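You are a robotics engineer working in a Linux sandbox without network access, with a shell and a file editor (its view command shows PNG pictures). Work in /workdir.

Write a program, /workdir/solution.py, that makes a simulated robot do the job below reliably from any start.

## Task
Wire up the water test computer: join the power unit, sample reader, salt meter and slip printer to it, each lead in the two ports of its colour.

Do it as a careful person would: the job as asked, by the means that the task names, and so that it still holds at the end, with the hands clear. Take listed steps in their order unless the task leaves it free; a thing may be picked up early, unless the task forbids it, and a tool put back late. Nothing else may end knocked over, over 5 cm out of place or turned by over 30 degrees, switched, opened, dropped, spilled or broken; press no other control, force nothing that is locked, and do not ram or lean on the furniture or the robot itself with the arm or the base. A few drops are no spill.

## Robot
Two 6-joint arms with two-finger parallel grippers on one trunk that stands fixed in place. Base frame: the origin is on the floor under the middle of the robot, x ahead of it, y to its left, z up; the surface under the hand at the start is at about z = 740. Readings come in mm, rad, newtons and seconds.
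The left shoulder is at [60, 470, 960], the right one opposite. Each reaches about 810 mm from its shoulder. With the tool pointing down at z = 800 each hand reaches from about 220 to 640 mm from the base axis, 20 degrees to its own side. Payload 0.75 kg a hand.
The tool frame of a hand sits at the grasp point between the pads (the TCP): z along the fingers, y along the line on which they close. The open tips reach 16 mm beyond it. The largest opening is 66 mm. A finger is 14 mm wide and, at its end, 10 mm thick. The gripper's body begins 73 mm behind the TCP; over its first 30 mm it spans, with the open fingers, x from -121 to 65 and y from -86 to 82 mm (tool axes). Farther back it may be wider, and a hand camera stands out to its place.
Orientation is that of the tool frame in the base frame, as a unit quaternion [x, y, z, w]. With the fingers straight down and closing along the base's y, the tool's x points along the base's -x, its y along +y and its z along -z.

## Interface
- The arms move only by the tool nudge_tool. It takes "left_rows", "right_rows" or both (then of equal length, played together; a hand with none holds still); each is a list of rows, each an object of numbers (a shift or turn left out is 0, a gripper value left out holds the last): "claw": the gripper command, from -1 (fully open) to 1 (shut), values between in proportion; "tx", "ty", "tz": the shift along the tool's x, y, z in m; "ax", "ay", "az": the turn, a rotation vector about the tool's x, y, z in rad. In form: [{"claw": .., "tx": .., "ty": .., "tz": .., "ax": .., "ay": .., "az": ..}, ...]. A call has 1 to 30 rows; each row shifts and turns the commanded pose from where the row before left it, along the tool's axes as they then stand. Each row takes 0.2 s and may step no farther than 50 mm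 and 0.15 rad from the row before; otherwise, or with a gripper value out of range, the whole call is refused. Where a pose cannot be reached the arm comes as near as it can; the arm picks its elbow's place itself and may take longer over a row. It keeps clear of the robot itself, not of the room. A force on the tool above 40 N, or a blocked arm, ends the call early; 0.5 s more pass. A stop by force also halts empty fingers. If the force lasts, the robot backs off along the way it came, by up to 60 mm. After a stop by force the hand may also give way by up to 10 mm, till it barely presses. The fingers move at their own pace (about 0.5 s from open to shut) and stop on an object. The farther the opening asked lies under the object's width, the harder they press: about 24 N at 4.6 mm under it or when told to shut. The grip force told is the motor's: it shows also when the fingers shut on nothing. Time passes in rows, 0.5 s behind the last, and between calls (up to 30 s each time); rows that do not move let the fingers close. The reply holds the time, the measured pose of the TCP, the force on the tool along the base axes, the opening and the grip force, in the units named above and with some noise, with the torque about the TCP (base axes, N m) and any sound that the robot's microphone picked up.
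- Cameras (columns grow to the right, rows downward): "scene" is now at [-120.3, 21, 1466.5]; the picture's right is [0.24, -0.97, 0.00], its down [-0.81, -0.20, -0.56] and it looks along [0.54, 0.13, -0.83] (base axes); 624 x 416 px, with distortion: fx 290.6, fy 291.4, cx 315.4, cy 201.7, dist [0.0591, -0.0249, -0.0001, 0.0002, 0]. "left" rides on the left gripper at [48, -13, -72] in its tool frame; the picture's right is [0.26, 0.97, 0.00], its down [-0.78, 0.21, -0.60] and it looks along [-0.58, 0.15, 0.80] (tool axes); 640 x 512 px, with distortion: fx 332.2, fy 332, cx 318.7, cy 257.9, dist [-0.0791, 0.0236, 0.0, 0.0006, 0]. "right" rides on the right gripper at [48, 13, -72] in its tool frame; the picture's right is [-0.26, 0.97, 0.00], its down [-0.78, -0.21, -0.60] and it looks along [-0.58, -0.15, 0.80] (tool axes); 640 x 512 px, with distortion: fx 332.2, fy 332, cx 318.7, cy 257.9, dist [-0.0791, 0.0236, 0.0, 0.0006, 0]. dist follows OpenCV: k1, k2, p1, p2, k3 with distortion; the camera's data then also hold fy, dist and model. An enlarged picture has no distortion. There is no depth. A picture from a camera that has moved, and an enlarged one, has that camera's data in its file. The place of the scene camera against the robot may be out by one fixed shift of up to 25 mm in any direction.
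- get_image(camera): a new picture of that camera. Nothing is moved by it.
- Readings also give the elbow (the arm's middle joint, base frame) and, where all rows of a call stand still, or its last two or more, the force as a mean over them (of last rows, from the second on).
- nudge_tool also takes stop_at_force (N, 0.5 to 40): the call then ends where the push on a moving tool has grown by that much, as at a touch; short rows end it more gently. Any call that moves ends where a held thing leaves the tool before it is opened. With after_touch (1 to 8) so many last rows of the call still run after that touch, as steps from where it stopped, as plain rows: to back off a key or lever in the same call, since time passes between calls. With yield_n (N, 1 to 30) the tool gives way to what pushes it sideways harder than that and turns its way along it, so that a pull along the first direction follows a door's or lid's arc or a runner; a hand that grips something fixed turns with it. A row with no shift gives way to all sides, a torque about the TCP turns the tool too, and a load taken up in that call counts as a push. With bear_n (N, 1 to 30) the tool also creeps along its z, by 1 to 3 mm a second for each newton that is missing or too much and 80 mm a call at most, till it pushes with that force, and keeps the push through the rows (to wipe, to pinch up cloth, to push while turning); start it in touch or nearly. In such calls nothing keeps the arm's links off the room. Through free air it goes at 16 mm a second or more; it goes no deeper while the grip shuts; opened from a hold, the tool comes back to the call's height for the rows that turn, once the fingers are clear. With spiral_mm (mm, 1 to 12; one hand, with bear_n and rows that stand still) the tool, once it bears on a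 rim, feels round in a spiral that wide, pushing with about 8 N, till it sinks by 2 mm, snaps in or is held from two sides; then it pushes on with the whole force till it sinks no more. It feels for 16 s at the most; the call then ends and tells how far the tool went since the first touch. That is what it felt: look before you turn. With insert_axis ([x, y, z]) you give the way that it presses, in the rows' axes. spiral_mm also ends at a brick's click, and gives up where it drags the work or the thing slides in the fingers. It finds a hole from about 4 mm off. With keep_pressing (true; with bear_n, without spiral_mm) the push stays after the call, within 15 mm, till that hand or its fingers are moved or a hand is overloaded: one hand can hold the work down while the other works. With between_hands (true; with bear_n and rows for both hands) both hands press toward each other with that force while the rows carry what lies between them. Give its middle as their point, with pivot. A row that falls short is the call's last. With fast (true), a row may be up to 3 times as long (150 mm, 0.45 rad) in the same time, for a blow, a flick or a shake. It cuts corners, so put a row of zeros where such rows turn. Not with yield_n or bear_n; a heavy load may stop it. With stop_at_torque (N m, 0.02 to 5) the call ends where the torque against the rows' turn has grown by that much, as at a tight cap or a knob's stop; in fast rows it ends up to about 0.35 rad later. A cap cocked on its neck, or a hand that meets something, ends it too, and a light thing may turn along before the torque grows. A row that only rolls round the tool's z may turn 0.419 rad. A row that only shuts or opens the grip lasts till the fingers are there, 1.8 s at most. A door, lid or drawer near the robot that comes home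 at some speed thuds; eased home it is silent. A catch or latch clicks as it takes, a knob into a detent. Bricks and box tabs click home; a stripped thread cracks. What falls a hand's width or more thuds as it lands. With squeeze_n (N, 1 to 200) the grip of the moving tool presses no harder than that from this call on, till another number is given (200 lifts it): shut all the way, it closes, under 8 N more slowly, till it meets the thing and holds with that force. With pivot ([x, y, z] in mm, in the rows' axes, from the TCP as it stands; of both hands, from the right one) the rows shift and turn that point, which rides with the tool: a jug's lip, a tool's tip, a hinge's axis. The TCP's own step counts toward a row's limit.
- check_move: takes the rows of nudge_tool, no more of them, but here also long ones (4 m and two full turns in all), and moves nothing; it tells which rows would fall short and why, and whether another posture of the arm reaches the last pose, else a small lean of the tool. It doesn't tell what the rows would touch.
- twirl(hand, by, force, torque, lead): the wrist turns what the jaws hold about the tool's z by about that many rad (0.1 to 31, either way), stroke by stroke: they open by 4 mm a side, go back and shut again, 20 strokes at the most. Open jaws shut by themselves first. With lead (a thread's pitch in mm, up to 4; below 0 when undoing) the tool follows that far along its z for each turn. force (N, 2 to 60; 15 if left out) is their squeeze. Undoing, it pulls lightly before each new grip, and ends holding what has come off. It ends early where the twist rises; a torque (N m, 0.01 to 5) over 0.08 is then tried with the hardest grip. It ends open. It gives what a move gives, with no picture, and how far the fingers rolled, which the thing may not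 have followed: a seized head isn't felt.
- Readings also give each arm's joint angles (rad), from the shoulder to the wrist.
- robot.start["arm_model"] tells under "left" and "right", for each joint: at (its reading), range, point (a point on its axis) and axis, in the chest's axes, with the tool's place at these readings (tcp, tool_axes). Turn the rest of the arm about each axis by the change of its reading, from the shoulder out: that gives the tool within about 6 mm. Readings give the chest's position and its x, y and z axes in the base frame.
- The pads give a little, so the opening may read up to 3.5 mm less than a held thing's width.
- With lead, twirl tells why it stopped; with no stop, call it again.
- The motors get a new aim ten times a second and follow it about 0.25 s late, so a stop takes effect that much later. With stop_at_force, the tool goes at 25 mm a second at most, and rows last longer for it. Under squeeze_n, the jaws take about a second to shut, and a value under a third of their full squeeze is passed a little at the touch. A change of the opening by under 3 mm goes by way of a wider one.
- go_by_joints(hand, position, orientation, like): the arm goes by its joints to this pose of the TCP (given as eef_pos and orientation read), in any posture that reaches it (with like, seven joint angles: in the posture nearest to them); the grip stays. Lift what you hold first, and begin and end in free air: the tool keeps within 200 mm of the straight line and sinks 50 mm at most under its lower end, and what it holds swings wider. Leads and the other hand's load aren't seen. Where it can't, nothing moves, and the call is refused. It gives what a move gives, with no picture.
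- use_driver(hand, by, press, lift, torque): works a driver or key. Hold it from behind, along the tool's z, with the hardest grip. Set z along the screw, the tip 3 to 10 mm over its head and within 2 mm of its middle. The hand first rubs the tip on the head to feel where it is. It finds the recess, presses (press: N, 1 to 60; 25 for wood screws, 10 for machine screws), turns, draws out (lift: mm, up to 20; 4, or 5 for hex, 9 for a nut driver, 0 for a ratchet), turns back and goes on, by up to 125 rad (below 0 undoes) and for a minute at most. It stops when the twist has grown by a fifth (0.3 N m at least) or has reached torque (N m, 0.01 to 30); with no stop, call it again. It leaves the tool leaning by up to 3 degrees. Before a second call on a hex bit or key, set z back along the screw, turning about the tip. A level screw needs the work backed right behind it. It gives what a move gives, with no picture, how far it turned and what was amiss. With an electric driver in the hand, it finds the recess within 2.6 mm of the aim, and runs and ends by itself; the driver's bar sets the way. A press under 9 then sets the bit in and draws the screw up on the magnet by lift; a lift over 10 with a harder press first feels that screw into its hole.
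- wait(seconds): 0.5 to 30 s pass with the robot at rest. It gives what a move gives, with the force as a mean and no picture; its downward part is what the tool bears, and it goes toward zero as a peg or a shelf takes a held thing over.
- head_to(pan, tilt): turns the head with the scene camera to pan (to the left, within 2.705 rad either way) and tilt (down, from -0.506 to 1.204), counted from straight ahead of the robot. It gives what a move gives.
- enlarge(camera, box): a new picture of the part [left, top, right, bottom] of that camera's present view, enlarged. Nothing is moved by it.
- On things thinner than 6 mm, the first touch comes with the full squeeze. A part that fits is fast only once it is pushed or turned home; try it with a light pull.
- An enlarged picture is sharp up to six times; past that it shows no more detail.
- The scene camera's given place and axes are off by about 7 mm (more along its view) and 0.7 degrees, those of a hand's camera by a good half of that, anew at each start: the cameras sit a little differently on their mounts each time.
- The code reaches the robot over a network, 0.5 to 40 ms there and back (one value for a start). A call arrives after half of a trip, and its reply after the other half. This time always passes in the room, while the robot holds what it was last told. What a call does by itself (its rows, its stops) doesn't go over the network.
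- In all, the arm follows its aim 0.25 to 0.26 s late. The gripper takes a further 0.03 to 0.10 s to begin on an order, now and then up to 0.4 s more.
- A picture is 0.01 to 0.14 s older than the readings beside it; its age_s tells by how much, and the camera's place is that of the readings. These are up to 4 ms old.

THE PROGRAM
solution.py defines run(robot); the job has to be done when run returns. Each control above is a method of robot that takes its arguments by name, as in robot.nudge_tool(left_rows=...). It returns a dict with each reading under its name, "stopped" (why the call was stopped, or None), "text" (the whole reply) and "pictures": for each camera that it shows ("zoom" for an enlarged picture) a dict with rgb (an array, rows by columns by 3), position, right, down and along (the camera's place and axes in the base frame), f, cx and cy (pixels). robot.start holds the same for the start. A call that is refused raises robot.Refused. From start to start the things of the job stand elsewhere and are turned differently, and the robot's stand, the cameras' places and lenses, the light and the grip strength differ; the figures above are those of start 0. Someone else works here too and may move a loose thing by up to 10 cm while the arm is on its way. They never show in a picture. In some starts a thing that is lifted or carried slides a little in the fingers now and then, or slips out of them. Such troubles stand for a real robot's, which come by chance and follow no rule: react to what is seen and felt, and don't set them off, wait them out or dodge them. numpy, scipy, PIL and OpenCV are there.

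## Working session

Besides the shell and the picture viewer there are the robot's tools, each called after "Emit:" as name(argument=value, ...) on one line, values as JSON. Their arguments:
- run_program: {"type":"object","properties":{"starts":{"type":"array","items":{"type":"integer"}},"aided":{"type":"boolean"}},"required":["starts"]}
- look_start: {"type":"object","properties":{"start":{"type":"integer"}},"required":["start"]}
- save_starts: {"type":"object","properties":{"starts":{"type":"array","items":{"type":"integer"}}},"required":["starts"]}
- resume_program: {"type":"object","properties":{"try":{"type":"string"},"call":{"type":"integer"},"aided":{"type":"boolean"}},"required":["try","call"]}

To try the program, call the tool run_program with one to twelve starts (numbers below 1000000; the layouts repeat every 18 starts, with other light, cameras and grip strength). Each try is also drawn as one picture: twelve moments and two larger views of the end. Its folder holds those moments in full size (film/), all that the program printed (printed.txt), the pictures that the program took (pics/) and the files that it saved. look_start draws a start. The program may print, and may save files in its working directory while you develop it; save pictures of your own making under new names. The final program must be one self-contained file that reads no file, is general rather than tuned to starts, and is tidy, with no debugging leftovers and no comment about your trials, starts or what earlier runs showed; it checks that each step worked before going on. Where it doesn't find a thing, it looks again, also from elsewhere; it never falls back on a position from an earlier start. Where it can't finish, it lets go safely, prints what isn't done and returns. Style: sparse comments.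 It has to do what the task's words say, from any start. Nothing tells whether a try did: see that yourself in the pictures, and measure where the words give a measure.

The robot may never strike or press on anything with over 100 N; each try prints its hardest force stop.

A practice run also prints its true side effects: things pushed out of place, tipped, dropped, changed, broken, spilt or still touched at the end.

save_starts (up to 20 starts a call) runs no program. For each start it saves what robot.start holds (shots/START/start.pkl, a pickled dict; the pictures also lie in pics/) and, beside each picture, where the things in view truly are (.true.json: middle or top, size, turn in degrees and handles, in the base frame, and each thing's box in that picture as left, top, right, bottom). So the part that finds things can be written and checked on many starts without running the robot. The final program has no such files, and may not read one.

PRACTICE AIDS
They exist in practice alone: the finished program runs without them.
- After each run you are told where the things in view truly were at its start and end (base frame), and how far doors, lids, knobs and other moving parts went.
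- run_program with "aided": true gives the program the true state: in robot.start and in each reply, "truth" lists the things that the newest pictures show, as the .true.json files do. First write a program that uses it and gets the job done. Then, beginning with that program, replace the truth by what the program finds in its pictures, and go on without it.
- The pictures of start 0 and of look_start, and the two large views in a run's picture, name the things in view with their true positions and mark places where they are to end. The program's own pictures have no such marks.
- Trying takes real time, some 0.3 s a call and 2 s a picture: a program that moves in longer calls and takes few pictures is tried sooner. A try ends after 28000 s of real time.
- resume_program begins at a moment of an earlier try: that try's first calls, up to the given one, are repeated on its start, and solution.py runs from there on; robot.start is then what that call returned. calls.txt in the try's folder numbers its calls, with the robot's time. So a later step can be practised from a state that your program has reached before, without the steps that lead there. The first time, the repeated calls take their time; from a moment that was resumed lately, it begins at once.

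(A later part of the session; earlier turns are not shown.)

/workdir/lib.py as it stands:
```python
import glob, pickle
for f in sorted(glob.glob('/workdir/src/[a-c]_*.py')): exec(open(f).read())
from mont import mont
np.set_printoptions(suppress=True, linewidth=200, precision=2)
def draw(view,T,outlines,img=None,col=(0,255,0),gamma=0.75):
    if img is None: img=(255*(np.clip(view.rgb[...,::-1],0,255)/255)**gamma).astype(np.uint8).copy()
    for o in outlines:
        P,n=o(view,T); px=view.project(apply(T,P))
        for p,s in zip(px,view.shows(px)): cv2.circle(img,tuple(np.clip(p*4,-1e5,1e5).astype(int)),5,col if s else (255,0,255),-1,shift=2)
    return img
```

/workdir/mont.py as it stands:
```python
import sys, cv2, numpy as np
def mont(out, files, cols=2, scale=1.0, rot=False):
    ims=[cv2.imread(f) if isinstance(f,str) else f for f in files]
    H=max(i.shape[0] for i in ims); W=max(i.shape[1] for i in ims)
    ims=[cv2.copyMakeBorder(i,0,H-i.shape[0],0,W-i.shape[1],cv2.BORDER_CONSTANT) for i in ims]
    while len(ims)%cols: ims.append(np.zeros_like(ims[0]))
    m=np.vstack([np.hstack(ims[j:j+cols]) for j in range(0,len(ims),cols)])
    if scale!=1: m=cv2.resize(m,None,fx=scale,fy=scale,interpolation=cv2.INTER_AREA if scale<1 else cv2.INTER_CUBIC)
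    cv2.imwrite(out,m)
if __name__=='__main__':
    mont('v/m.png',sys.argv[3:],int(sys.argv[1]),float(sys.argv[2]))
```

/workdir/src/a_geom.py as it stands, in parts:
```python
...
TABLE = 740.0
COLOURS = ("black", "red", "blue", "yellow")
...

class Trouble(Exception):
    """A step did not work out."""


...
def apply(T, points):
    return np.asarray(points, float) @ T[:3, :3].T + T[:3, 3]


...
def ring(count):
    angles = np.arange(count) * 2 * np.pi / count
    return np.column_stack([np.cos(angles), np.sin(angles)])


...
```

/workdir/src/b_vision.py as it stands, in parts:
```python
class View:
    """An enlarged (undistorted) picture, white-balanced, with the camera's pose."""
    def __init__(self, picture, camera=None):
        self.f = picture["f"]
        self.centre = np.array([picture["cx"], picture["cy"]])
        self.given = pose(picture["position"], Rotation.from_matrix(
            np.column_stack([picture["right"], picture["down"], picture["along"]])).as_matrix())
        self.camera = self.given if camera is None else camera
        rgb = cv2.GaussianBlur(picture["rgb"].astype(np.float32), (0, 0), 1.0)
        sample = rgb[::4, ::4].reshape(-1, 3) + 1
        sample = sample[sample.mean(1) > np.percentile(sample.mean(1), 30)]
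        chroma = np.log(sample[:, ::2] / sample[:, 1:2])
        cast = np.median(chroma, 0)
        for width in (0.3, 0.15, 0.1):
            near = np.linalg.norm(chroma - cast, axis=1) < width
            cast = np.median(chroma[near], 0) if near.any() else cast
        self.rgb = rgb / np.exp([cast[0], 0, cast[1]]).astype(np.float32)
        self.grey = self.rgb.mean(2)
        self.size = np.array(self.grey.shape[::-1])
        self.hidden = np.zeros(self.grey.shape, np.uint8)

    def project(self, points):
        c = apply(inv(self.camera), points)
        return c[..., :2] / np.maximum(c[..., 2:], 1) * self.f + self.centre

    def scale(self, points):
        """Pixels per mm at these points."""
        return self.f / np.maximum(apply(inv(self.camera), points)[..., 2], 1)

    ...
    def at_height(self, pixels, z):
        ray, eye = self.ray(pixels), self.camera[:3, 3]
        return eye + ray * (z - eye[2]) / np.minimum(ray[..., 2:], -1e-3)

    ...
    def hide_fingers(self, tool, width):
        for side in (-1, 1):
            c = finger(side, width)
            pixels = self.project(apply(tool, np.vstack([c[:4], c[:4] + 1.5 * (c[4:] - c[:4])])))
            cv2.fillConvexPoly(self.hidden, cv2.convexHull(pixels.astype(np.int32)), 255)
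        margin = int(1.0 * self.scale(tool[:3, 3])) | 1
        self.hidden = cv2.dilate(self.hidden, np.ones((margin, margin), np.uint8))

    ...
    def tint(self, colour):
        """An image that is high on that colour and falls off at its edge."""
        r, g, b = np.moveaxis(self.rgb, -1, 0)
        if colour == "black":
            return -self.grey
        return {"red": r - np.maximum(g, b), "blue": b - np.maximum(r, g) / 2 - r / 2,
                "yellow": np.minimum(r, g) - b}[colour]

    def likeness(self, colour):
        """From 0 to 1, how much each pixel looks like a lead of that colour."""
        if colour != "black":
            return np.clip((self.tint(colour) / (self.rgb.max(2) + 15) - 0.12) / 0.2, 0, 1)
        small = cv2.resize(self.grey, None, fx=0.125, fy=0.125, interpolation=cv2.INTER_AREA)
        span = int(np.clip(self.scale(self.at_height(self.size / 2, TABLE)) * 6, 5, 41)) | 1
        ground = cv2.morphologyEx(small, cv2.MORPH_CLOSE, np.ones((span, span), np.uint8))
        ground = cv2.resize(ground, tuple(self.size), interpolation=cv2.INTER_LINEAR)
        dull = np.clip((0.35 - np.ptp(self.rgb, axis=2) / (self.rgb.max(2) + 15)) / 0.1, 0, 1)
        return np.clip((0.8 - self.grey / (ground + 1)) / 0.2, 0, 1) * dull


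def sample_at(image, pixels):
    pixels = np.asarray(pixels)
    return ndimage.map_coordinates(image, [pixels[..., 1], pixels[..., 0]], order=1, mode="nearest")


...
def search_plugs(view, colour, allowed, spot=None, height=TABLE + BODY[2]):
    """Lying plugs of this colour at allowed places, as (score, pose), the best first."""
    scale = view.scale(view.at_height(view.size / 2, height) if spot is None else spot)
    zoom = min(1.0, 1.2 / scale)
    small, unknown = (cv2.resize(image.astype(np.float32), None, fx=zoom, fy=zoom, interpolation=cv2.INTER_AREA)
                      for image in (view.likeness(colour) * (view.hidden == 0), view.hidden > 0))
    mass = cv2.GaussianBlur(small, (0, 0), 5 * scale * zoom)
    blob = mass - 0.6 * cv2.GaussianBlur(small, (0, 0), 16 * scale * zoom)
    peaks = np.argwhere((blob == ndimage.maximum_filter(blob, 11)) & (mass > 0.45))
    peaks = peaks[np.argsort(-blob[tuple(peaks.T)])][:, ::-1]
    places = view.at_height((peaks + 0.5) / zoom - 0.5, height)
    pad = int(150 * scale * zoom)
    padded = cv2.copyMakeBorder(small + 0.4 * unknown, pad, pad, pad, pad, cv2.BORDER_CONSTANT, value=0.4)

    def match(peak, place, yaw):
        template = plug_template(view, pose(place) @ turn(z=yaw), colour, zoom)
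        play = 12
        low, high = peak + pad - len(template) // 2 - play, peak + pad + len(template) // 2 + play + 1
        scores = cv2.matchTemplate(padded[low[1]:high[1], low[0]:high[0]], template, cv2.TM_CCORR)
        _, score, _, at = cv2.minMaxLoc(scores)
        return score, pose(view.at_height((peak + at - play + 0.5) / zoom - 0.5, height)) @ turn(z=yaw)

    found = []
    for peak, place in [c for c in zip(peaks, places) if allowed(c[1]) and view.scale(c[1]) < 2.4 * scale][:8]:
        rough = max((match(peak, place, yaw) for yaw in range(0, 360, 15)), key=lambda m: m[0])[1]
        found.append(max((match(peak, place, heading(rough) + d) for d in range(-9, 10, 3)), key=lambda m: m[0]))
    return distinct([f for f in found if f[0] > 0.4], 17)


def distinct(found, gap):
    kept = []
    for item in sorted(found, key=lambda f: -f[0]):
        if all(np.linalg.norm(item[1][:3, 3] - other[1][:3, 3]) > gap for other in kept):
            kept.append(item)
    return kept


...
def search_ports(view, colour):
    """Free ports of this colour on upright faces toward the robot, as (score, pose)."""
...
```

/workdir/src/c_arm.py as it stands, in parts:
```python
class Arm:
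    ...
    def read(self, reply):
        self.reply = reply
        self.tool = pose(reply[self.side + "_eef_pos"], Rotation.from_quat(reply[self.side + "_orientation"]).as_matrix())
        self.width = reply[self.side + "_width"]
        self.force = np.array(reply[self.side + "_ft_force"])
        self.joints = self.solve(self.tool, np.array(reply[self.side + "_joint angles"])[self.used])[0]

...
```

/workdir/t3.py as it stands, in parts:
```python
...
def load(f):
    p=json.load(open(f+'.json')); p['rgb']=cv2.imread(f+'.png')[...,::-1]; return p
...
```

View /workdir/v/m.png

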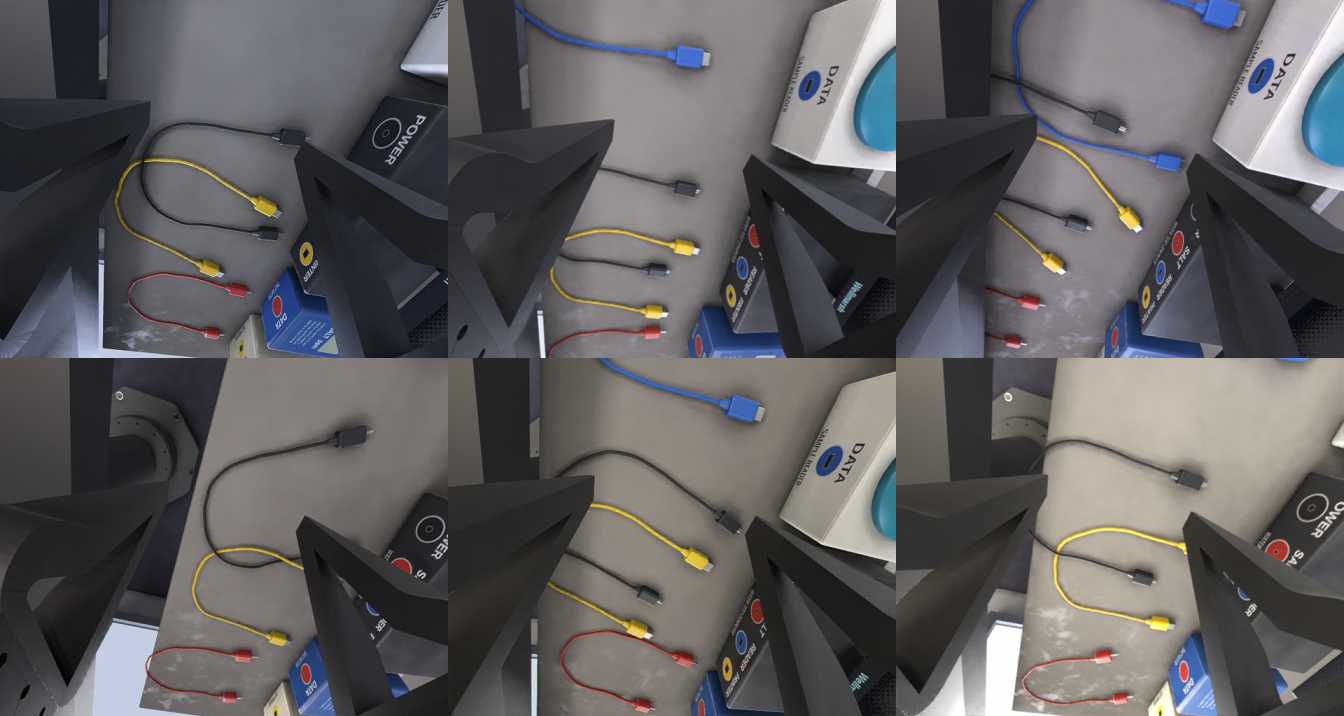

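View /workdir/v/n.png

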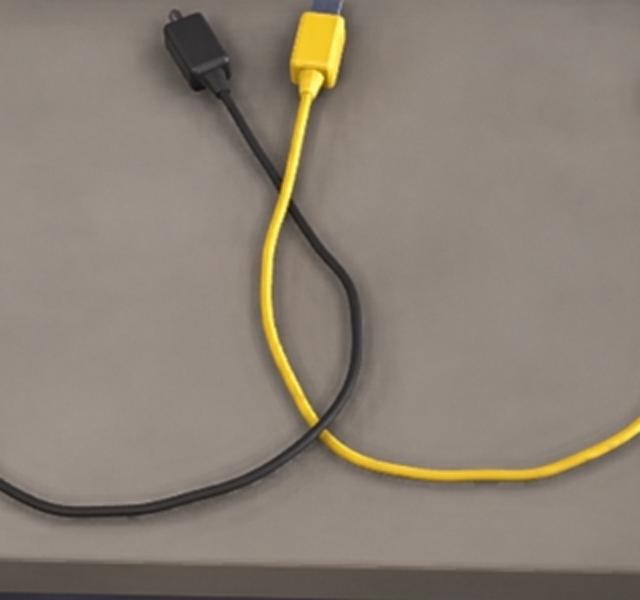

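```bash
cd /workdir && cat >> src/b_vision.py <<'E'


def table_map(view, colour):
    """The likeness to a lead's colour, as seen from straight above on MAP."""
    pixels = view.project(MAP).astype(np.float32)
    return cv2.remap((view.likeness(colour) * (view.hidden == 0)).astype(np.float32), pixels, None, cv2.INTER_LINEAR)


def search_crossings(view, allowed):
    """Where one lead lies over another, as (upper colour, lower colour, place)."""
    maps = {colour: table_map(view, colour) * allowed(MAP) for colour in COLOURS}
    found = []
    for lower in COLOURS:
        thick = cv2.dilate(maps[lower], np.ones((2, 2), np.uint8))
        bridged = np.zeros_like(thick)
        for way, radii in itertools.product(ring(48)[:24], ((6, 9, 12), (11, 15, 19))):
            kernel = np.zeros((31, 31), np.uint8)
            kernel[tuple(np.round(15 + np.outer(np.r_[radii, np.negative(radii)], way) / MAP_STEP).astype(int).T)] = 1
            bridged = np.maximum(bridged, cv2.erode(thick, kernel))
        for upper in COLOURS:
            hits = (bridged > 0.6) & (maps[upper] > 0.7) & (maps[lower] < 0.3)
            labels, count = ndimage.label(ndimage.binary_dilation(hits, iterations=3))
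            for spot in (hits & (labels == k) for k in range(1, count + 1)):
                if spot.sum() >= 2:
                    found.append((upper, lower, MAP[spot].mean(0)))
    return found
E
python3 - <<'E'
s=open('/workdir/src/a_geom.py').read()
s=s.replace('''

class Trouble''','''
# Points at a lead's height all over the table.
MAP_STEP = 1.5
MAP = np.stack(np.meshgrid(np.arange(100, 620, MAP_STEP), np.arange(-600, 660, MAP_STEP), [TABLE + 3], indexing="ij"), -1)[:, :, 0]


class Trouble''')
open('/workdir/src/a_geom.py','w').write(s)
E
cat > t5.py <<'E'
from lib import *
import time
for f in sorted(glob.glob('runs/01[01]_start*/P.pkl')):
    P=pickle.load(open(f,'rb'))
    views=[View(t) for t in P['tiles']]
    t=time.process_time()
    ports={c:distinct(sum((search_ports(v,c) for v in views),[]),20) for c in COLOURS}
    t1=time.process_time()
    ys,xs=np.array(sorted((T[1,3],T[0,3]) for p in ports.values() for _,T in p[:2])).T
    allowed=lambda p:(p[...,0]<np.interp(p[...,1],ys,xs)-20)&(p[...,1]>ys[0]-150)&(p[...,1]<ys[-1]+200)
    plugs={c:distinct(sum((search_plugs(v,c,allowed) for v in views),[]),20) for c in COLOURS}
    t2=time.process_time()
    if 'near' in P:
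        v=View(P['near'][0]); v.hide_fingers(P['near'][1],P['near'][2]); views.append(v)
    cr=[(k,a[:3],b[:3],int(p[0]),int(p[1])) for k,v in enumerate(views) for a,b,p in search_crossings(v,allowed)]
    print(f[5:-6],[[round(s,2) for s,_ in p] for p in ports.values()],[[round(s,2) for s,_ in p] for p in plugs.values()],cr,'%.1f %.1f %.1f'%(t1-t,t2-t1,time.process_time()-t2))
E
python3 t5.py | sed 's/np.float64//g;s/np.float32//g'
```

```text
010_start15 [[(1.19), (1.17)], [(1.17), (1.17)], [(1.18), (1.17)], [(1.19), (1.18)]] [[0.82, 0.63, 0.6, 0.52, 0.5, 0.5, 0.49, 0.48, 0.48, 0.47, 0.47, 0.46, 0.46, 0.45, 0.45, 0.45, 0.44, 0.43, 0.43, 0.41], [0.95, 0.95, 0.47, 0.47, 0.46, 0.43, 0.43, 0.42], [0.95, 0.94, 0.44, 0.42, 0.41], [0.92, 0.92, 0.48, 0.46, 0.46, 0.44, 0.43, 0.4]] [(0, 'blu', 'bla', 205, 372), (0, 'blu', 'bla', 205, 513), (0, 'blu', 'bla', 219, 518), (0, 'blu', 'bla', 339, 347), (0, 'blu', 'bla', 349, 516), (0, 'blu', 'bla', 364, 501), (0, 'yel', 'bla', 280, 98), (0, 'bla', 'blu', 328, 356), (0, 'bla', 'blu', 342, 509), (0, 'bla', 'blu', 354, 524), (0, 'bla', 'yel', 283, 94), (1, 'red', 'bla', 446, -117), (1, 'yel', 'bla', 209, -15), (1, 'yel', 'bla', 205, 39), (1, 'yel', 'bla', 283, 98), (1, 'yel', 'bla', 352, -66), (1, 'yel', 'bla', 367, -78), (1, 'yel', 'bla', 369, -61), (1, 'yel', 'bla', 408, 67), (1, 'bla', 'red', 367, -87), (1, 'bla', 'red', 391, -92), (1, 'bla', 'red', 437, -103), (1, 'bla', 'yel', 206, 9), (1, 'bla', 'yel', 283, 94), (1, 'bla', 'yel', 356, -66), (1, 'bla', 'yel', 387, 76), (1, 'bla', 'yel', 387, -61), (1, 'bla', 'yel', 394, 87), (2, 'red', 'bla', 415, -254), (2, 'red', 'bla', 448, -117), (2, 'yel', 'bla', 367, -71), (2, 'bla', 'red', 383, -90), (2, 'bla', 'red', 404, -255), (2, 'bla', 'red', 431, -255), (2, 'bla', 'red', 437, -104), (2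, 'bla', 'yel', 322, -59), (2, 'bla', 'yel', 353, -65), (2, 'bla', 'yel', 386, -61)] 1.6 6.6 2.0
010_start18 [[(1.18), (1.16)], [(1.17), (1.16)], [(1.18), (1.17)], [(1.18), (1.16)]] [[0.8, 0.67, 0.48, 0.48, 0.44, 0.41], [0.97, 0.96, 0.4, 0.4], [0.97, 0.96], [0.94, 0.94, 0.44, 0.44, 0.43, 0.43]] [(0, 'blu', 'bla', 220, 477), (0, 'blu', 'bla', 217, 343), (0, 'blu', 'bla', 258, 321), (0, 'blu', 'bla', 268, 486), (0, 'blu', 'bla', 323, 467), (0, 'blu', 'bla', 300, 305), (0, 'blu', 'bla', 332, 282), (0, 'blu', 'bla', 398, 428), (0, 'yel', 'bla', 266, 120), (0, 'yel', 'bla', 334, 136), (0, 'yel', 'bla', 352, 141), (0, 'yel', 'bla', 387, 143), (0, 'bla', 'blu', 242, 484), (0, 'bla', 'blu', 314, 296), (0, 'bla', 'blu', 379, 443), (0, 'bla', 'yel', 366, 147), (1, 'red', 'bla', 421, -168), (1, 'blu', 'bla', 344, 276), (1, 'yel', 'bla', 225, 83), (1, 'yel', 'bla', 218, 28), (1, 'yel', 'bla', 224, 3), (1, 'yel', 'bla', 255, 112), (1, 'yel', 'bla', 338, 137), (1, 'yel', 'bla', 388, 144), (1, 'yel', 'bla', 424, -13), (1, 'bla', 'red', 412, -155), (1, 'bla', 'yel', 216, 54), (1, 'bla', 'yel', 222, 75), (1, 'bla', 'yel', 244, 99), (1, 'bla', 'yel', 258, 110), (1, 'bla', 'yel', 274, 119), (1, 'bla', 'yel', 366, 142), (1, 'bla', 'yel', 368, 155), (1, 'bla', 'yel', 405, -6), (2, 'red', 'bla', 419, -311), (2, 'bla', 'red', 408, -314), (2, 'bla', 'red', 412, -155)] 1.4 5.5 1.8
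010_start7 [[(1.17), (1.17)], [(1.17), (1.16)], [(1.19), (1.17)], [(1.19), (1.17), (0.7)]] [[0.83, 0.81, 0.51, 0.5, 0.5, 0.5, 0.5, 0.49, 0.49, 0.49, 0.49, 0.49, 0.49, 0.48, 0.48, 0.47, 0.46, 0.45, 0.45, 0.44, 0.44, 0.44, 0.42], [0.92, 0.66], [0.99, 0.99, 0.42, 0.41, 0.4], [0.98, 0.97, 0.46, 0.44, 0.42, 0.4]] [(0, 'blu', 'bla', 202, 275), (0, 'blu', 'bla', 208, 142), (0, 'blu', 'bla', 286, 291), (0, 'blu', 'bla', 311, 294), (0, 'blu', 'bla', 351, 290), (0, 'blu', 'bla', 358, 135), (0, 'yel', 'bla', 208, 122), (0, 'bla', 'blu', 326, 294), (0, 'bla', 'blu', 344, 136), (1, 'red', 'bla', 211, -201), (1, 'blu', 'bla', 204, 144), (1, 'blu', 'bla', 350, 291), (1, 'blu', 'bla', 359, 134), (1, 'blu', 'bla', 378, 135), (1, 'yel', 'bla', 204, 122), (1, 'yel', 'bla', 206, -46), (1, 'yel', 'bla', 246, -84), (1, 'yel', 'bla', 262, -97), (1, 'yel', 'bla', 338, 42), (1, 'yel', 'bla', 354, 29), (1, 'bla', 'red', 218, -195), (1, 'bla', 'blu', 326, 294), (1, 'bla', 'blu', 346, 136), (1, 'bla', 'yel', 237, -72), (1, 'bla', 'yel', 330, 52), (2, 'red', 'bla', 209, -200), (2, 'red', 'bla', 209, -356), (2, 'yel', 'bla', 205, -45), (2, 'yel', 'bla', 255, -91), (2, 'bla', 'red', 218, -195), (2, 'bla', 'red', 220, -348), (2, 'bla', 'yel', 238, -74)] 1.4 5.5 2.6
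011_start19 [[(1.18), (1.17)], [(1.17), (1.16)], [(1.19), (1.17)], [(1.18), (1.16)]] [[0.8, 0.71, 0.59, 0.57, 0.54, 0.53, 0.51, 0.49, 0.49, 0.49, 0.49, 0.48, 0.46, 0.41], [0.98, 0.97, 0.43, 0.43, 0.42, 0.42, 0.41, 0.41], [0.98, 0.96, 0.43, 0.42, 0.41, 0.4], [0.94, 0.94, 0.48, 0.47, 0.43, 0.42, 0.42]] [(0, 'blu', 'bla', 325, 511), (0, 'blu', 'bla', 367, 339), (0, 'blu', 'bla', 396, 493), (0, 'bla', 'blu', 347, 348), (0, 'bla', 'blu', 375, 502), (1, 'red', 'bla', 219, -178), (1, 'red', 'bla', 401, -143), (1, 'yel', 'bla', 218, -48), (1, 'yel', 'bla', 223, 83), (1, 'yel', 'bla', 336, -95), (1, 'yel', 'bla', 344, -80), (1, 'yel', 'bla', 393, 48), (1, 'bla', 'red', 393, -131), (1, 'bla', 'yel', 328, -81), (1, 'bla', 'yel', 355, -81), (1, 'bla', 'yel', 373, 59), (1, 'bla', 'yel', 382, 69), (2, 'red', 'bla', 391, -281), (2, 'yel', 'bla', 338, -96), (2, 'yel', 'bla', 344, -80), (2, 'yel', 'bla', 360, -103), (2, 'bla', 'red', 379, -285), (2, 'bla', 'red', 395, -129), (2, 'bla', 'yel', 327, -82), (2, 'bla', 'yel', 355, -81), (3, 'red', 'bla', 228, -163), (3, 'red', 'bla', 399, -232), (3, 'red', 'bla', 403, -96), (3, 'red', 'bla', 423, -99), (3, 'yel', 'bla', 351, -54), (3, 'yel', 'bla', 379, 76), (3, 'yel', 'bla', 392, 83), (3, 'yel', 'bla', 411, 79), (3, 'bla', 'red', 235, -182), (3, 'bla', 'red', 264, -215), (3, 'bla', 'red', 369, -236), (3, 'bla', 'red', 386, -100), (3, 'bla', 'yel', 221, -10), (3, 'bla', 'yel', 321, -51), (3, 'bla', 'yel', 349, 92), (3, 'bla', 'yel', 376, 84)] 2.1 7.5 2.8
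011_start20 [[(1.17), (1.17)], [(1.16), (1.16)], [(1.19), (1.16)], [(1.19), (1.16)]] [[0.69, 0.67, 0.49, 0.48, 0.46, 0.46], [0.99, 0.99, 0.43, 0.42], [0.98, 0.98, 0.43], [0.98, 0.97, 0.46, 0.46, 0.43, 0.43, 0.42]] [(0, 'blu', 'bla', 272, 409), (0, 'blu', 'bla', 298, 413), (0, 'blu', 'bla', 350, 410), (0, 'blu', 'bla', 359, 252), (0, 'bla', 'blu', 328, 413), (0, 'bla', 'blu', 338, 255), (1, 'red', 'bla', 376, -211), (1, 'blu', 'bla', 357, 252), (1, 'yel', 'bla', 371, -151), (1, 'yel', 'bla', 371, -166), (1, 'yel', 'bla', 402, -12), (1, 'bla', 'red', 367, -215), (1, 'bla', 'red', 388, -208), (1, 'bla', 'blu', 339, 255), (1, 'bla', 'yel', 360, -152), (1, 'bla', 'yel', 385, -149), (1, 'bla', 'yel', 388, 0), (1, 'bla', 'yel', 417, 5), (2, 'red', 'bla', 378, -366), (2, 'red', 'bla', 377, -211), (2, 'yel', 'bla', 372, -150), (2, 'yel', 'bla', 375, -168), (2, 'bla', 'red', 331, -372), (2, 'bla', 'red', 364, -371), (2, 'bla', 'red', 364, -215), (2, 'bla', 'yel', 360, -151), (3, 'red', 'bla', 180, -389), (3, 'red', 'bla', 198, -339), (3, 'red', 'bla', 381, -249), (3, 'blu', 'bla', 179, 218), (3, 'blu', 'bla', 312, 226), (3, 'yel', 'bla', 360, -182), (3, 'yel', 'bla', 379, -12), (3, 'yel', 'bla', 381, -182), (3, 'bla', 'red', 190, -362), (3, 'bla', 'red', 330, -271), (3, 'bla', 'red', 360, -264), (3, 'bla', 'blu', 457, 243), (3, 'bla', 'yel', 219, -183), (3, 'bla', 'yel', 346, -190), (3, 'bla', 'yel', 358, -17)] 1.7 5.7 3.0
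011_start25 [[(1.19), (1.17)], [(1.18), (1.18)], [(1.19), (1.18)], [(1.2), (1.18), (0.67)]] [[0.81, 0.73, 0.43, 0.43, 0.42, 0.41], [0.9, 0.56], [0.97, 0.97], [0.97, 0.97, 0.41, 0.41]] [(0, 'blu', 'bla', 355, 256), (0, 'blu', 'bla', 376, 257), (0, 'bla', 'blu', 341, 259), (1, 'blu', 'bla', 217, 112), (1, 'blu', 'bla', 354, 256), (1, 'blu', 'bla', 366, 103), (1, 'blu', 'bla', 375, 257), (1, 'yel', 'bla', 217, 92), (1, 'yel', 'bla', 238, -87), (1, 'yel', 'bla', 263, -118), (1, 'yel', 'bla', 357, 3), (1, 'bla', 'blu', 355, 105), (1, 'bla', 'yel', 249, -102), (1, 'bla', 'yel', 255, -93), (1, 'bla', 'yel', 339, 22), (1, 'bla', 'yel', 351, 29), (2, 'red', 'bla', 221, -225), (2, 'red', 'bla', 235, -219), (2, 'yel', 'bla', 219, -74), (2, 'yel', 'bla', 255, -110), (2, 'yel', 'bla', 267, -97), (2, 'bla', 'red', 246, -219), (2, 'bla', 'yel', 250, -103), (2, 'bla', 'yel', 256, -93), (3, 'red', 'bla', 178, -305), (3, 'red', 'bla', 172, -162), (3, 'red', 'bla', 219, -299), (3, 'red', 'bla', 241, -169), (3, 'blu', 'bla', 196, 183), (3, 'blu', 'bla', 372, 289), (3, 'blu', 'bla', 376, 144), (3, 'yel', 'bla', 265, -60), (3, 'yel', 'bla', 280, -72), (3, 'yel', 'bla', 361, 52), (3, 'yel', 'bla', 377, 40), (3, 'bla', 'red', 192, -302), (3, 'bla', 'red', 191, -165), (3, 'bla', 'red', 220, -170), (3, 'bla', 'blu', 200, 179), (3, 'bla', 'blu', 217, 152), (3, 'bla', 'blu', 360, 291), (3, 'bla', 'blu', 367, 141), (3, 'bla', 'yel', 224, -34), (3, 'bla', 'yel', 252, -56), (3, 'bla', 'yel', 338, 64), (3, 'bla', 'yel', 371, 47)] 1.6 4.3 3.2
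011_start27 [[(1.17)], [(1.17)], [(0.76)], []] [[0.78, 0.62, 0.52, 0.5, 0.48, 0.48, 0.45, 0.44, 0.43, 0.42], [0.98, 0.41], [0.96, 0.96], [0.97, 0.96, 0.46, 0.46, 0.45, 0.43]] [(0, 'blu', 'bla', 333, 503), (0, 'blu', 'bla', 358, 510), (0, 'blu', 'bla', 377, 515), (0, 'blu', 'bla', 439, 522), (0, 'blu', 'bla', 468, 365), (0, 'bla', 'blu', 272, 443), (0, 'bla', 'blu', 421, 524), (0, 'bla', 'blu', 424, 537), (0, 'bla', 'blu', 455, 373), (1, 'red', 'bla', 446, -137), (1, 'yel', 'bla', 339, 71), (1, 'yel', 'bla', 444, 89), (1, 'yel', 'bla', 477, 87), (1, 'yel', 'bla', 491, -83), (1, 'yel', 'bla', 492, -66), (1, 'yel', 'bla', 505, 74), (1, 'yel', 'bla', 523, 70), (1, 'bla', 'red', 434, -143), (1, 'bla', 'yel', 337, 68), (1, 'bla', 'yel', 457, 92), (1, 'bla', 'yel', 476, -69), (1, 'bla', 'yel', 496, 86), (1, 'bla', 'yel', 511, -66), (2, 'red', 'bla', 446, -137), (2, 'bla', 'red', 434, -143), (3, 'red', 'bla', 424, -127), (3, 'blu', 'bla', 545, -99), (3, 'yel', 'bla', 334, 68), (3, 'yel', 'bla', 420, 80), (3, 'yel', 'bla', 480, -69), (3, 'bla', 'red', 284, -243), (3, 'bla', 'red', 405, -134), (3, 'bla', 'yel', 331, 64), (3, 'bla', 'yel', 389, 88), (3, 'bla', 'yel', 434, -67), (3, 'bla', 'yel', 426, 83), (3, 'bla', 'yel', 458, -71)] 1.8 4.4 2.3
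011_start31 [[(1.19), (1.17)], [(1.18), (1.18)], [(1.19), (1.18)], [(1.19), (1.18)]] [[0.89, 0.85, 0.59, 0.57, 0.54, 0.54, 0.54, 0.53, 0.52, 0.51, 0.49, 0.48, 0.45], [0.99, 0.98, 0.43, 0.43, 0.42, 0.42, 0.41, 0.41], [0.98, 0.98, 0.42, 0.42], [0.97, 0.97, 0.47, 0.46, 0.43, 0.43, 0.41]] [(0, 'blu', 'bla', 211, 294), (0, 'blu', 'bla', 246, 436), (0, 'blu', 'bla', 259, 438), (0, 'blu', 'bla', 284, 439), (0, 'blu', 'bla', 314, 441), (0, 'blu', 'bla', 356, 433), (0, 'blu', 'bla', 354, 278), (0, 'yel', 'bla', 209, 145), (0, 'yel', 'bla', 361, 97), (0, 'bla', 'blu', 334, 439), (0, 'bla', 'blu', 335, 283), (0, 'bla', 'yel', 342, 109), (1, 'red', 'bla', 209, -171), (1, 'red', 'bla', 209, -92), (1, 'blu', 'bla', 354, 278), (1, 'yel', 'bla', 208, 3), (1, 'yel', 'bla', 209, 145), (1, 'yel', 'bla', 296, -40), (1, 'yel', 'bla', 313, -49), (1, 'yel', 'bla', 361, 97), (1, 'bla', 'red', 339, -229), (1, 'bla', 'red', 386, -84), (1, 'bla', 'blu', 336, 283), (1, 'bla', 'yel', 292, -28), (1, 'bla', 'yel', 342, 110), (2, 'red', 'bla', 208, -169), (2, 'red', 'bla', 208, -95), (2, 'red', 'bla', 350, -228), (2, 'yel', 'bla', 306, -46), (2, 'bla', 'red', 338, -228), (2, 'bla', 'red', 364, -231), (2, 'bla', 'red', 385, -84), (3, 'red', 'bla', 203, -189), (3, 'red', 'bla', 206, -210), (3, 'red', 'bla', 370, -296), (3, 'red', 'bla', 390, -301), (3, 'red', 'bla', 414, -130), (3, 'blu', 'bla', 364, 251), (3, 'yel', 'bla', 314, -70), (3, 'yel', 'bla', 335, -79), (3, 'yel', 'bla', 369, 83), (3, 'yel', 'bla', 389, 77), (3, 'bla', 'red', 212, -216), (3, 'bla', 'red', 297, -103), (3, 'bla', 'red', 324, -291), (3, 'bla', 'red', 352, -116), (3, 'bla', 'red', 354, -299), (3, 'bla', 'red', 390, -131), (3, 'bla', 'blu', 341, 255), (3, 'bla', 'yel', 207, -32), (3, 'bla', 'yel', 262, -57), (3, 'bla', 'yel', 298, -71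), (3, 'bla', 'yel', 323, 94), (3, 'bla', 'yel', 353, 84), (3, 'bla', 'yel', 382, 81)] 1.8 8.0 3.1
011_start32 [[(1.18), (1.18)], [(1.18), (1.17)], [(1.19), (1.17)], [(1.19), (1.17)]] [[0.77, 0.72, 0.61, 0.54, 0.53, 0.52, 0.52, 0.51, 0.49, 0.49, 0.47, 0.45, 0.45], [0.97, 0.96, 0.4], [0.98, 0.97], [0.96, 0.94, 0.44, 0.42, 0.42]] [(0, 'blu', 'bla', 388, 481), (0, 'blu', 'bla', 398, 471), (0, 'blu', 'bla', 426, 324), (0, 'bla', 'blu', 387, 480), (0, 'bla', 'blu', 415, 333), (1, 'red', 'bla', 372, -152), (1, 'yel', 'bla', 262, 51), (1, 'yel', 'bla', 438, 99), (1, 'yel', 'bla', 437, 117), (1, 'yel', 'bla', 443, -35), (1, 'bla', 'red', 362, -163), (1, 'bla', 'yel', 263, 47), (1, 'bla', 'yel', 421, 110), (1, 'bla', 'yel', 429, -39), (1, 'bla', 'yel', 460, -33), (2, 'red', 'bla', 372, -152), (2, 'red', 'bla', 446, -286), (2, 'red', 'bla', 462, -276), (2, 'bla', 'red', 362, -162), (2, 'bla', 'red', 436, -298), (3, 'red', 'bla', 245, -212), (3, 'red', 'bla', 356, -144), (3, 'red', 'bla', 374, -137), (3, 'red', 'bla', 430, -268), (3, 'yel', 'bla', 257, 52), (3, 'yel', 'bla', 432, -37), (3, 'yel', 'bla', 451, -37), (3, 'bla', 'red', 260, -302), (3, 'bla', 'red', 298, -319), (3, 'bla', 'red', 349, -153), (3, 'bla', 'red', 409, -287), (3, 'bla', 'yel', 260, 49), (3, 'bla', 'yel', 395, 105), (3, 'bla', 'yel', 419, -43)] 1.9 5.4 3.0
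```

```bash
cd /workdir && cat > t6.py <<'E'
from lib import *
ims=[]
for f in ('010_start15','011_start20'):
    P=pickle.load(open(f'runs/{f}/P.pkl','rb'))
    v=View(P['tiles'][1]); 
    ims+= [np.clip(v.rgb[...,::-1],0,255).astype(np.uint8), cv2.cvtColor((v.likeness('black')*255).astype(np.uint8),cv2.COLOR_GRAY2BGR)]
mont('v/m.png',ims,2,1.0)
E
python3 t6.py
```

```text
(no output)
```

View /workdir/v/m.png

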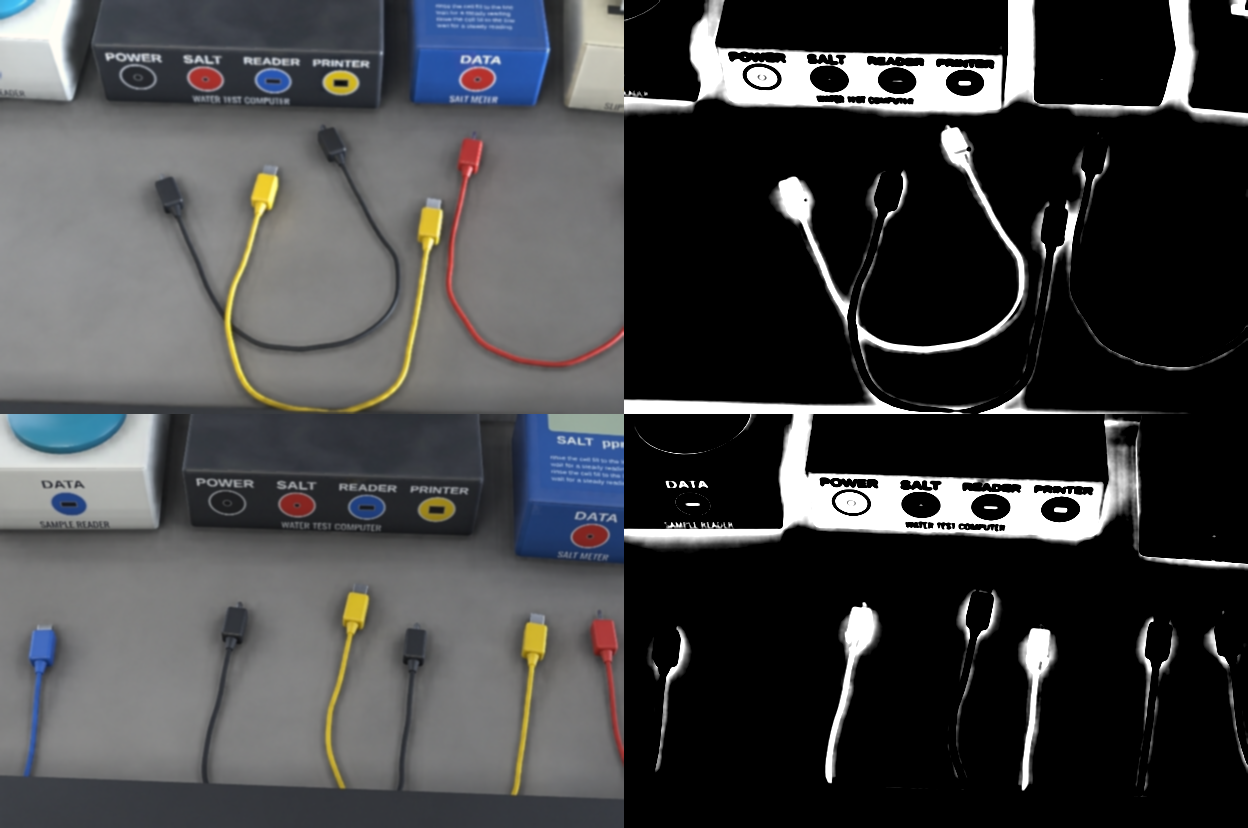

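```bash
cd /workdir && cat > t6.py <<'E'
from lib import *
import json
def ratio(v):
    small = cv2.resize(v.grey, None, fx=0.125, fy=0.125, interpolation=cv2.INTER_AREA)
    span = int(np.clip(v.scale(v.at_height(v.size / 2, TABLE)) * 6, 5, 41)) | 1
    ground = cv2.morphologyEx(small, cv2.MORPH_CLOSE, np.ones((span, span), np.uint8))
    ground = cv2.resize(ground, tuple(v.size), interpolation=cv2.INTER_LINEAR)
    return v.grey/(ground+1), ground
for f in sorted(glob.glob('runs/01[01]_start*/P.pkl')):
    P=pickle.load(open(f,'rb'))
    views=[View(P['tiles'][1])]
    if 'near' in P: 
        v=View(P['near'][0]); v.hide_fingers(P['near'][1],P['near'][2]); views.append(v)
    o=f[5:-6]
    for v in views:
        r,g=ratio(v)
        al=lambda p:(p[0]<510)&(p[0]>230)
        y=search_plugs(v,'yellow',al)[0][1]
        b=[T for s,T in search_plugs(v,'black',al) if 0<T[1,3]+100<400][:1]
        if not b: continue
        b=b[0]
        top=sample_at(r,v.project(apply(b,[[x,yy,7.5] for x in(-8,0,8) for yy in (-4,0,4)])))
        lead=np.median([sample_at(r,v.project(apply(b,[[x,yy,-4] for yy in np.arange(-15,15,0.5)]))).min() for x in range(-70,-35,5)])
        sh=sample_at(r,v.project(apply(y,[[x,yy,-7.5] for x in range(-20,20,2) for yy in (-16,-14,-12,-11,11,12,14,16)])))
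        o+=' | top %.2f %.2f lead %.2f shadow %.2f %.2f ground %d'%(np.median(top),top.max(),lead,sh.min(),np.percentile(sh,20),sample_at(g,v.project(b[None,:3,3]))[0])
    print(o)
for s in range(18):
    st=pickle.load(open(f'shots/{s}/start.pkl','rb')); f=glob.glob(f'shots/{s}/pics/*scene.true.json')[0]
    g=st['pictures']['scene']['rgb'].mean(2); o=[]
    for t in json.load(open(f))['things']:
        if t['name']=='black plug':
            l,u,r,d=t['box']; o.append('%.2f/%d'%(np.percentile(g[u:d+1,l:r+1],20)/np.median(g[u-6:d+7,l-8:r+9]),np.median(g[u-6:d+7,l-8:r+9])))
    print(s,*o,end=' | ')
E
python3 t6.py
```

```text
010_start15 | top 0.46 0.47 lead 0.43 shadow 0.57 0.66 ground 106
010_start18 | top 0.43 0.45 lead 0.41 shadow 0.54 0.68 ground 128
010_start7 | top 0.45 0.46 lead 0.40 shadow 0.65 0.74 ground 127
011_start19 | top 0.45 0.47 lead 0.40 shadow 0.60 0.71 ground 112 | top 0.46 0.46 lead 0.38 shadow 0.57 0.67 ground 97
011_start20 | top 0.43 0.43 lead 0.40 shadow 0.59 0.66 ground 122 | top 0.52 0.54 lead 0.43 shadow 0.56 0.66 ground 130
011_start25 | top 0.47 0.47 lead 0.40 shadow 0.63 0.72 ground 124 | top 0.52 0.52 lead 0.43 shadow 0.51 0.67 ground 133
011_start27 | top 0.45 0.46 lead 0.37 shadow 0.55 0.62 ground 127 | top 0.44 0.44 lead 0.36 shadow 0.60 0.72 ground 115
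011_start31 | top 0.46 0.47 lead 0.45 shadow 0.59 0.69 ground 149 | top 0.46 0.54 lead 0.42 shadow 0.56 0.69 ground 108
011_start32 | top 0.42 0.44 lead 0.41 shadow 0.62 0.65 ground 147 | top 0.48 0.51 lead 0.43 shadow 0.60 0.70 ground 168
0 0.43/90 0.44/77 | 1 0.41/126 0.43/110 | 2 0.43/137 0.44/134 | 3 0.47/67 0.42/68 | 4 0.46/93 0.43/97 | 5 0.60/118 0.47/148 | 6 0.44/71 0.38/84 | 7 0.44/96 0.44/93 | 8 0.46/87 0.42/106 | 9 0.47/114 0.44/97 | 10 0.43/93 0.41/110 | 11 0.50/112 0.42/114 | 12 0.38/100 0.39/104 | 13 0.50/135 0.46/149 | 14 0.43/95 0.41/97 | 15 0.45/113 0.50/89 | 16 0.45/122 0.39/119 | 17 0.48/90 0.43/99 | 
```

```bash
cd /workdir && python3 - <<'E'
s=open('src/b_vision.py').read()
old=s[s.index("        span = int(np.clip(self.scale(self.at_height"):s.index("\n\ndef sample_at")]
new='''        span = int(np.clip(self.scale(self.at_height(self.size / 2, TABLE)) * 6, 5, 41)) | 1
        ground = ndimage.grey_closing(np.pad(small, span), span)[span:-span, span:-span]
        ground = cv2.resize(ndimage.grey_erosion(ground, 3), tuple(self.size), interpolation=cv2.INTER_LINEAR)
        dull = np.clip((0.35 - np.ptp(self.rgb, axis=2) / (self.rgb.max(2) + 15)) / 0.1, 0, 1)
        return np.clip((0.69 - self.grey / (ground + 1)) / 0.14, 0, 1) * dull
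'''
s=s.replace(old,new)
s=s.replace("(mass > 0.45))","(mass > 0.55))")
s=s[:s.index("def search_crossings")]+'''def search_crossings(view, allowed):
    """Where one lead lies over another, as (upper colour, lower colour, place)."""
    maps = {colour: table_map(view, colour) for colour in COLOURS}
    disc = lambda mm: cv2.getStructuringElement(cv2.MORPH_ELLIPSE, (int(mm / MAP_STEP) | 1,) * 2)
    bulky = cv2.dilate(np.max([cv2.erode(m, disc(13)) for m in maps.values()], 0), disc(30)) > 0.6

    def through(colour, *sets):
        thin = cv2.dilate(maps[colour] * allowed(MAP) * ~bulky, np.ones((2, 2), np.uint8))
        best = np.zeros_like(thin)
        for way, radii in itertools.product(ring(48)[:24], sets):
            kernel = np.zeros((31, 31), np.uint8)
            kernel[tuple(np.round(15 + np.outer(np.r_[radii, np.negative(radii)], way) / MAP_STEP).astype(int).T)] = 1
            best = np.maximum(best, cv2.erode(thin, kernel))
        return best > 0.75

    whole = {colour: through(colour, (0, 1.5, 3, 4.5, 6, 9, 12)) & (maps[colour] > 0.7) for colour in COLOURS}
    cut = {colour: through(colour, (6, 9, 12, 15), (11, 14, 17, 20)) & (maps[colour] < 0.3) for colour in COLOURS}
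    found = []
    for upper, lower in itertools.permutations(COLOURS, 2):
        hits = whole[upper] & cut[lower]
        labels, count = ndimage.label(cv2.dilate(hits.astype(np.uint8), disc(12)))
        spots = [hits & (labels == k) for k in range(1, count + 1)]
        found += [(upper, lower, MAP[spot].mean(0)) for spot in spots if spot.sum() >= 2]
    return found
'''
open('src/b_vision.py','w').write(s)
E
cat > t5.py <<'E'
from lib import *
import time
for f in sorted(glob.glob('runs/01[01]_start*/P.pkl')):
    P=pickle.load(open(f,'rb'))
    views=[View(t) for t in P['tiles']]
    t=time.process_time()
    ports={c:distinct(sum((search_ports(v,c) for v in views),[]),20) for c in COLOURS}
    t1=time.process_time()
    ys,xs=np.array(sorted((T[1,3],T[0,3]) for p in ports.values() for _,T in p[:2])).T
    if '27' in f: ys,xs=np.array([-280,500]),np.array([560,560])
    allowed=lambda p:(p[...,0]<np.interp(p[...,1],ys,xs)-20)&(p[...,1]>ys[0]-150)&(p[...,1]<ys[-1]+200)
    plugs={c:distinct(sum((search_plugs(v,c,allowed) for v in views),[]),20) for c in COLOURS}
    t2=time.process_time()
    if 'near' in P:
        v=View(P['near'][0]); v.hide_fingers(P['near'][1],P['near'][2]); views.append(v)
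    cr=['%d:%s/%s(%d,%d)'%(k,a[:3],b[:3],p[0],p[1]) for k,v in enumerate(views) for a,b,p in search_crossings(v,allowed)]
    print(f[9:-6],' | '.join(' '.join('%.2f'%s for s,_ in p[:3]) for p in plugs.values()),*cr[:9],'%.1f %.1f %.1f'%(t1-t,t2-t1,time.process_time()-t2))
E
python3 t5.py
```

```text
start15 0.84 0.82 | 0.95 0.95 | 0.95 0.94 0.44 | 0.92 0.92 0.48 0:yel/bla(285,100) 1:yel/bla(283,98) 1.9 2.9 1.9
start18 0.92 0.85 | 0.97 0.96 | 0.97 0.96 | 0.94 0.94 1:yel/bla(256,113) 1.4 2.3 2.3
start7 0.93 0.90 | 0.92 0.66 | 0.99 0.99 | 0.98 0.97 1.7 2.7 2.1
start19 0.86 0.82 | 0.98 0.97 | 0.98 0.96 | 0.94 0.94 0.41 1.7 2.2 2.9
start20 0.89 0.86 | 0.99 0.99 | 0.98 0.98 | 0.98 0.97 1.3 2.3 2.6
start25 0.89 0.82 | 0.90 0.56 | 0.97 0.97 | 0.97 0.97 3:bla/blu(199,181) 1.7 2.3 2.9
start27 0.91 0.81 0.66 | 0.98 0.97 | 0.96 0.96 | 0.97 0.96 1:bla/yel(338,68) 1:yel/bla(339,71) 1:yel/bla(445,90) 3:yel/bla(333,67) 1.7 2.5 2.9
start31 0.91 0.87 | 0.99 0.98 | 0.98 0.98 | 0.97 0.97 1.2 1.9 2.6
start32 0.89 0.83 0.58 | 0.97 0.96 | 0.98 0.97 | 0.96 0.94 1.4 2.6 3.5
```

```bash
cd /workdir && cat > t6.py <<'E'
from lib import *
ims=[]
for f,k,p in (('011_start19',1,(238,85)),('011_start32',1,(262,49)),('011_start27',1,(338,69)),('011_start27',1,(445,90)),('010_start15',1,(283,98)),('011_start25',3,(199,181))):
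    P=pickle.load(open(f'runs/{f}/P.pkl','rb'))
    v=View((P['tiles']+[P.get('near',[0])[0]])[k])
    i,j=int((p[0]-100)/1.5),int((p[1]+600)/1.5)
    sl=(slice(i-28,i+28),slice(j-28,j+28))
    px=v.project(MAP[sl]).astype(np.float32)
    a=cv2.remap(v.rgb,px,None,cv2.INTER_LINEAR)[...,::-1]
    c='blue' if k==3 else 'yellow'
    b=np.dstack([table_map(v,'black')[sl],table_map(v,c)[sl],0*a[...,0]])*255
    t=cv2.remap(v.tint(c),px,None,cv2.INTER_LINEAR); t=np.dstack([t]*3)*1.6
    ims.append(cv2.resize(np.clip(np.vstack([a,b,t]),0,255).astype(np.uint8),None,fx=3.5,fy=3.5,interpolation=cv2.INTER_NEAREST))
mont('v/m.png',ims,6,1.0)
E
python3 t6.py
```

```text
(no output)
```

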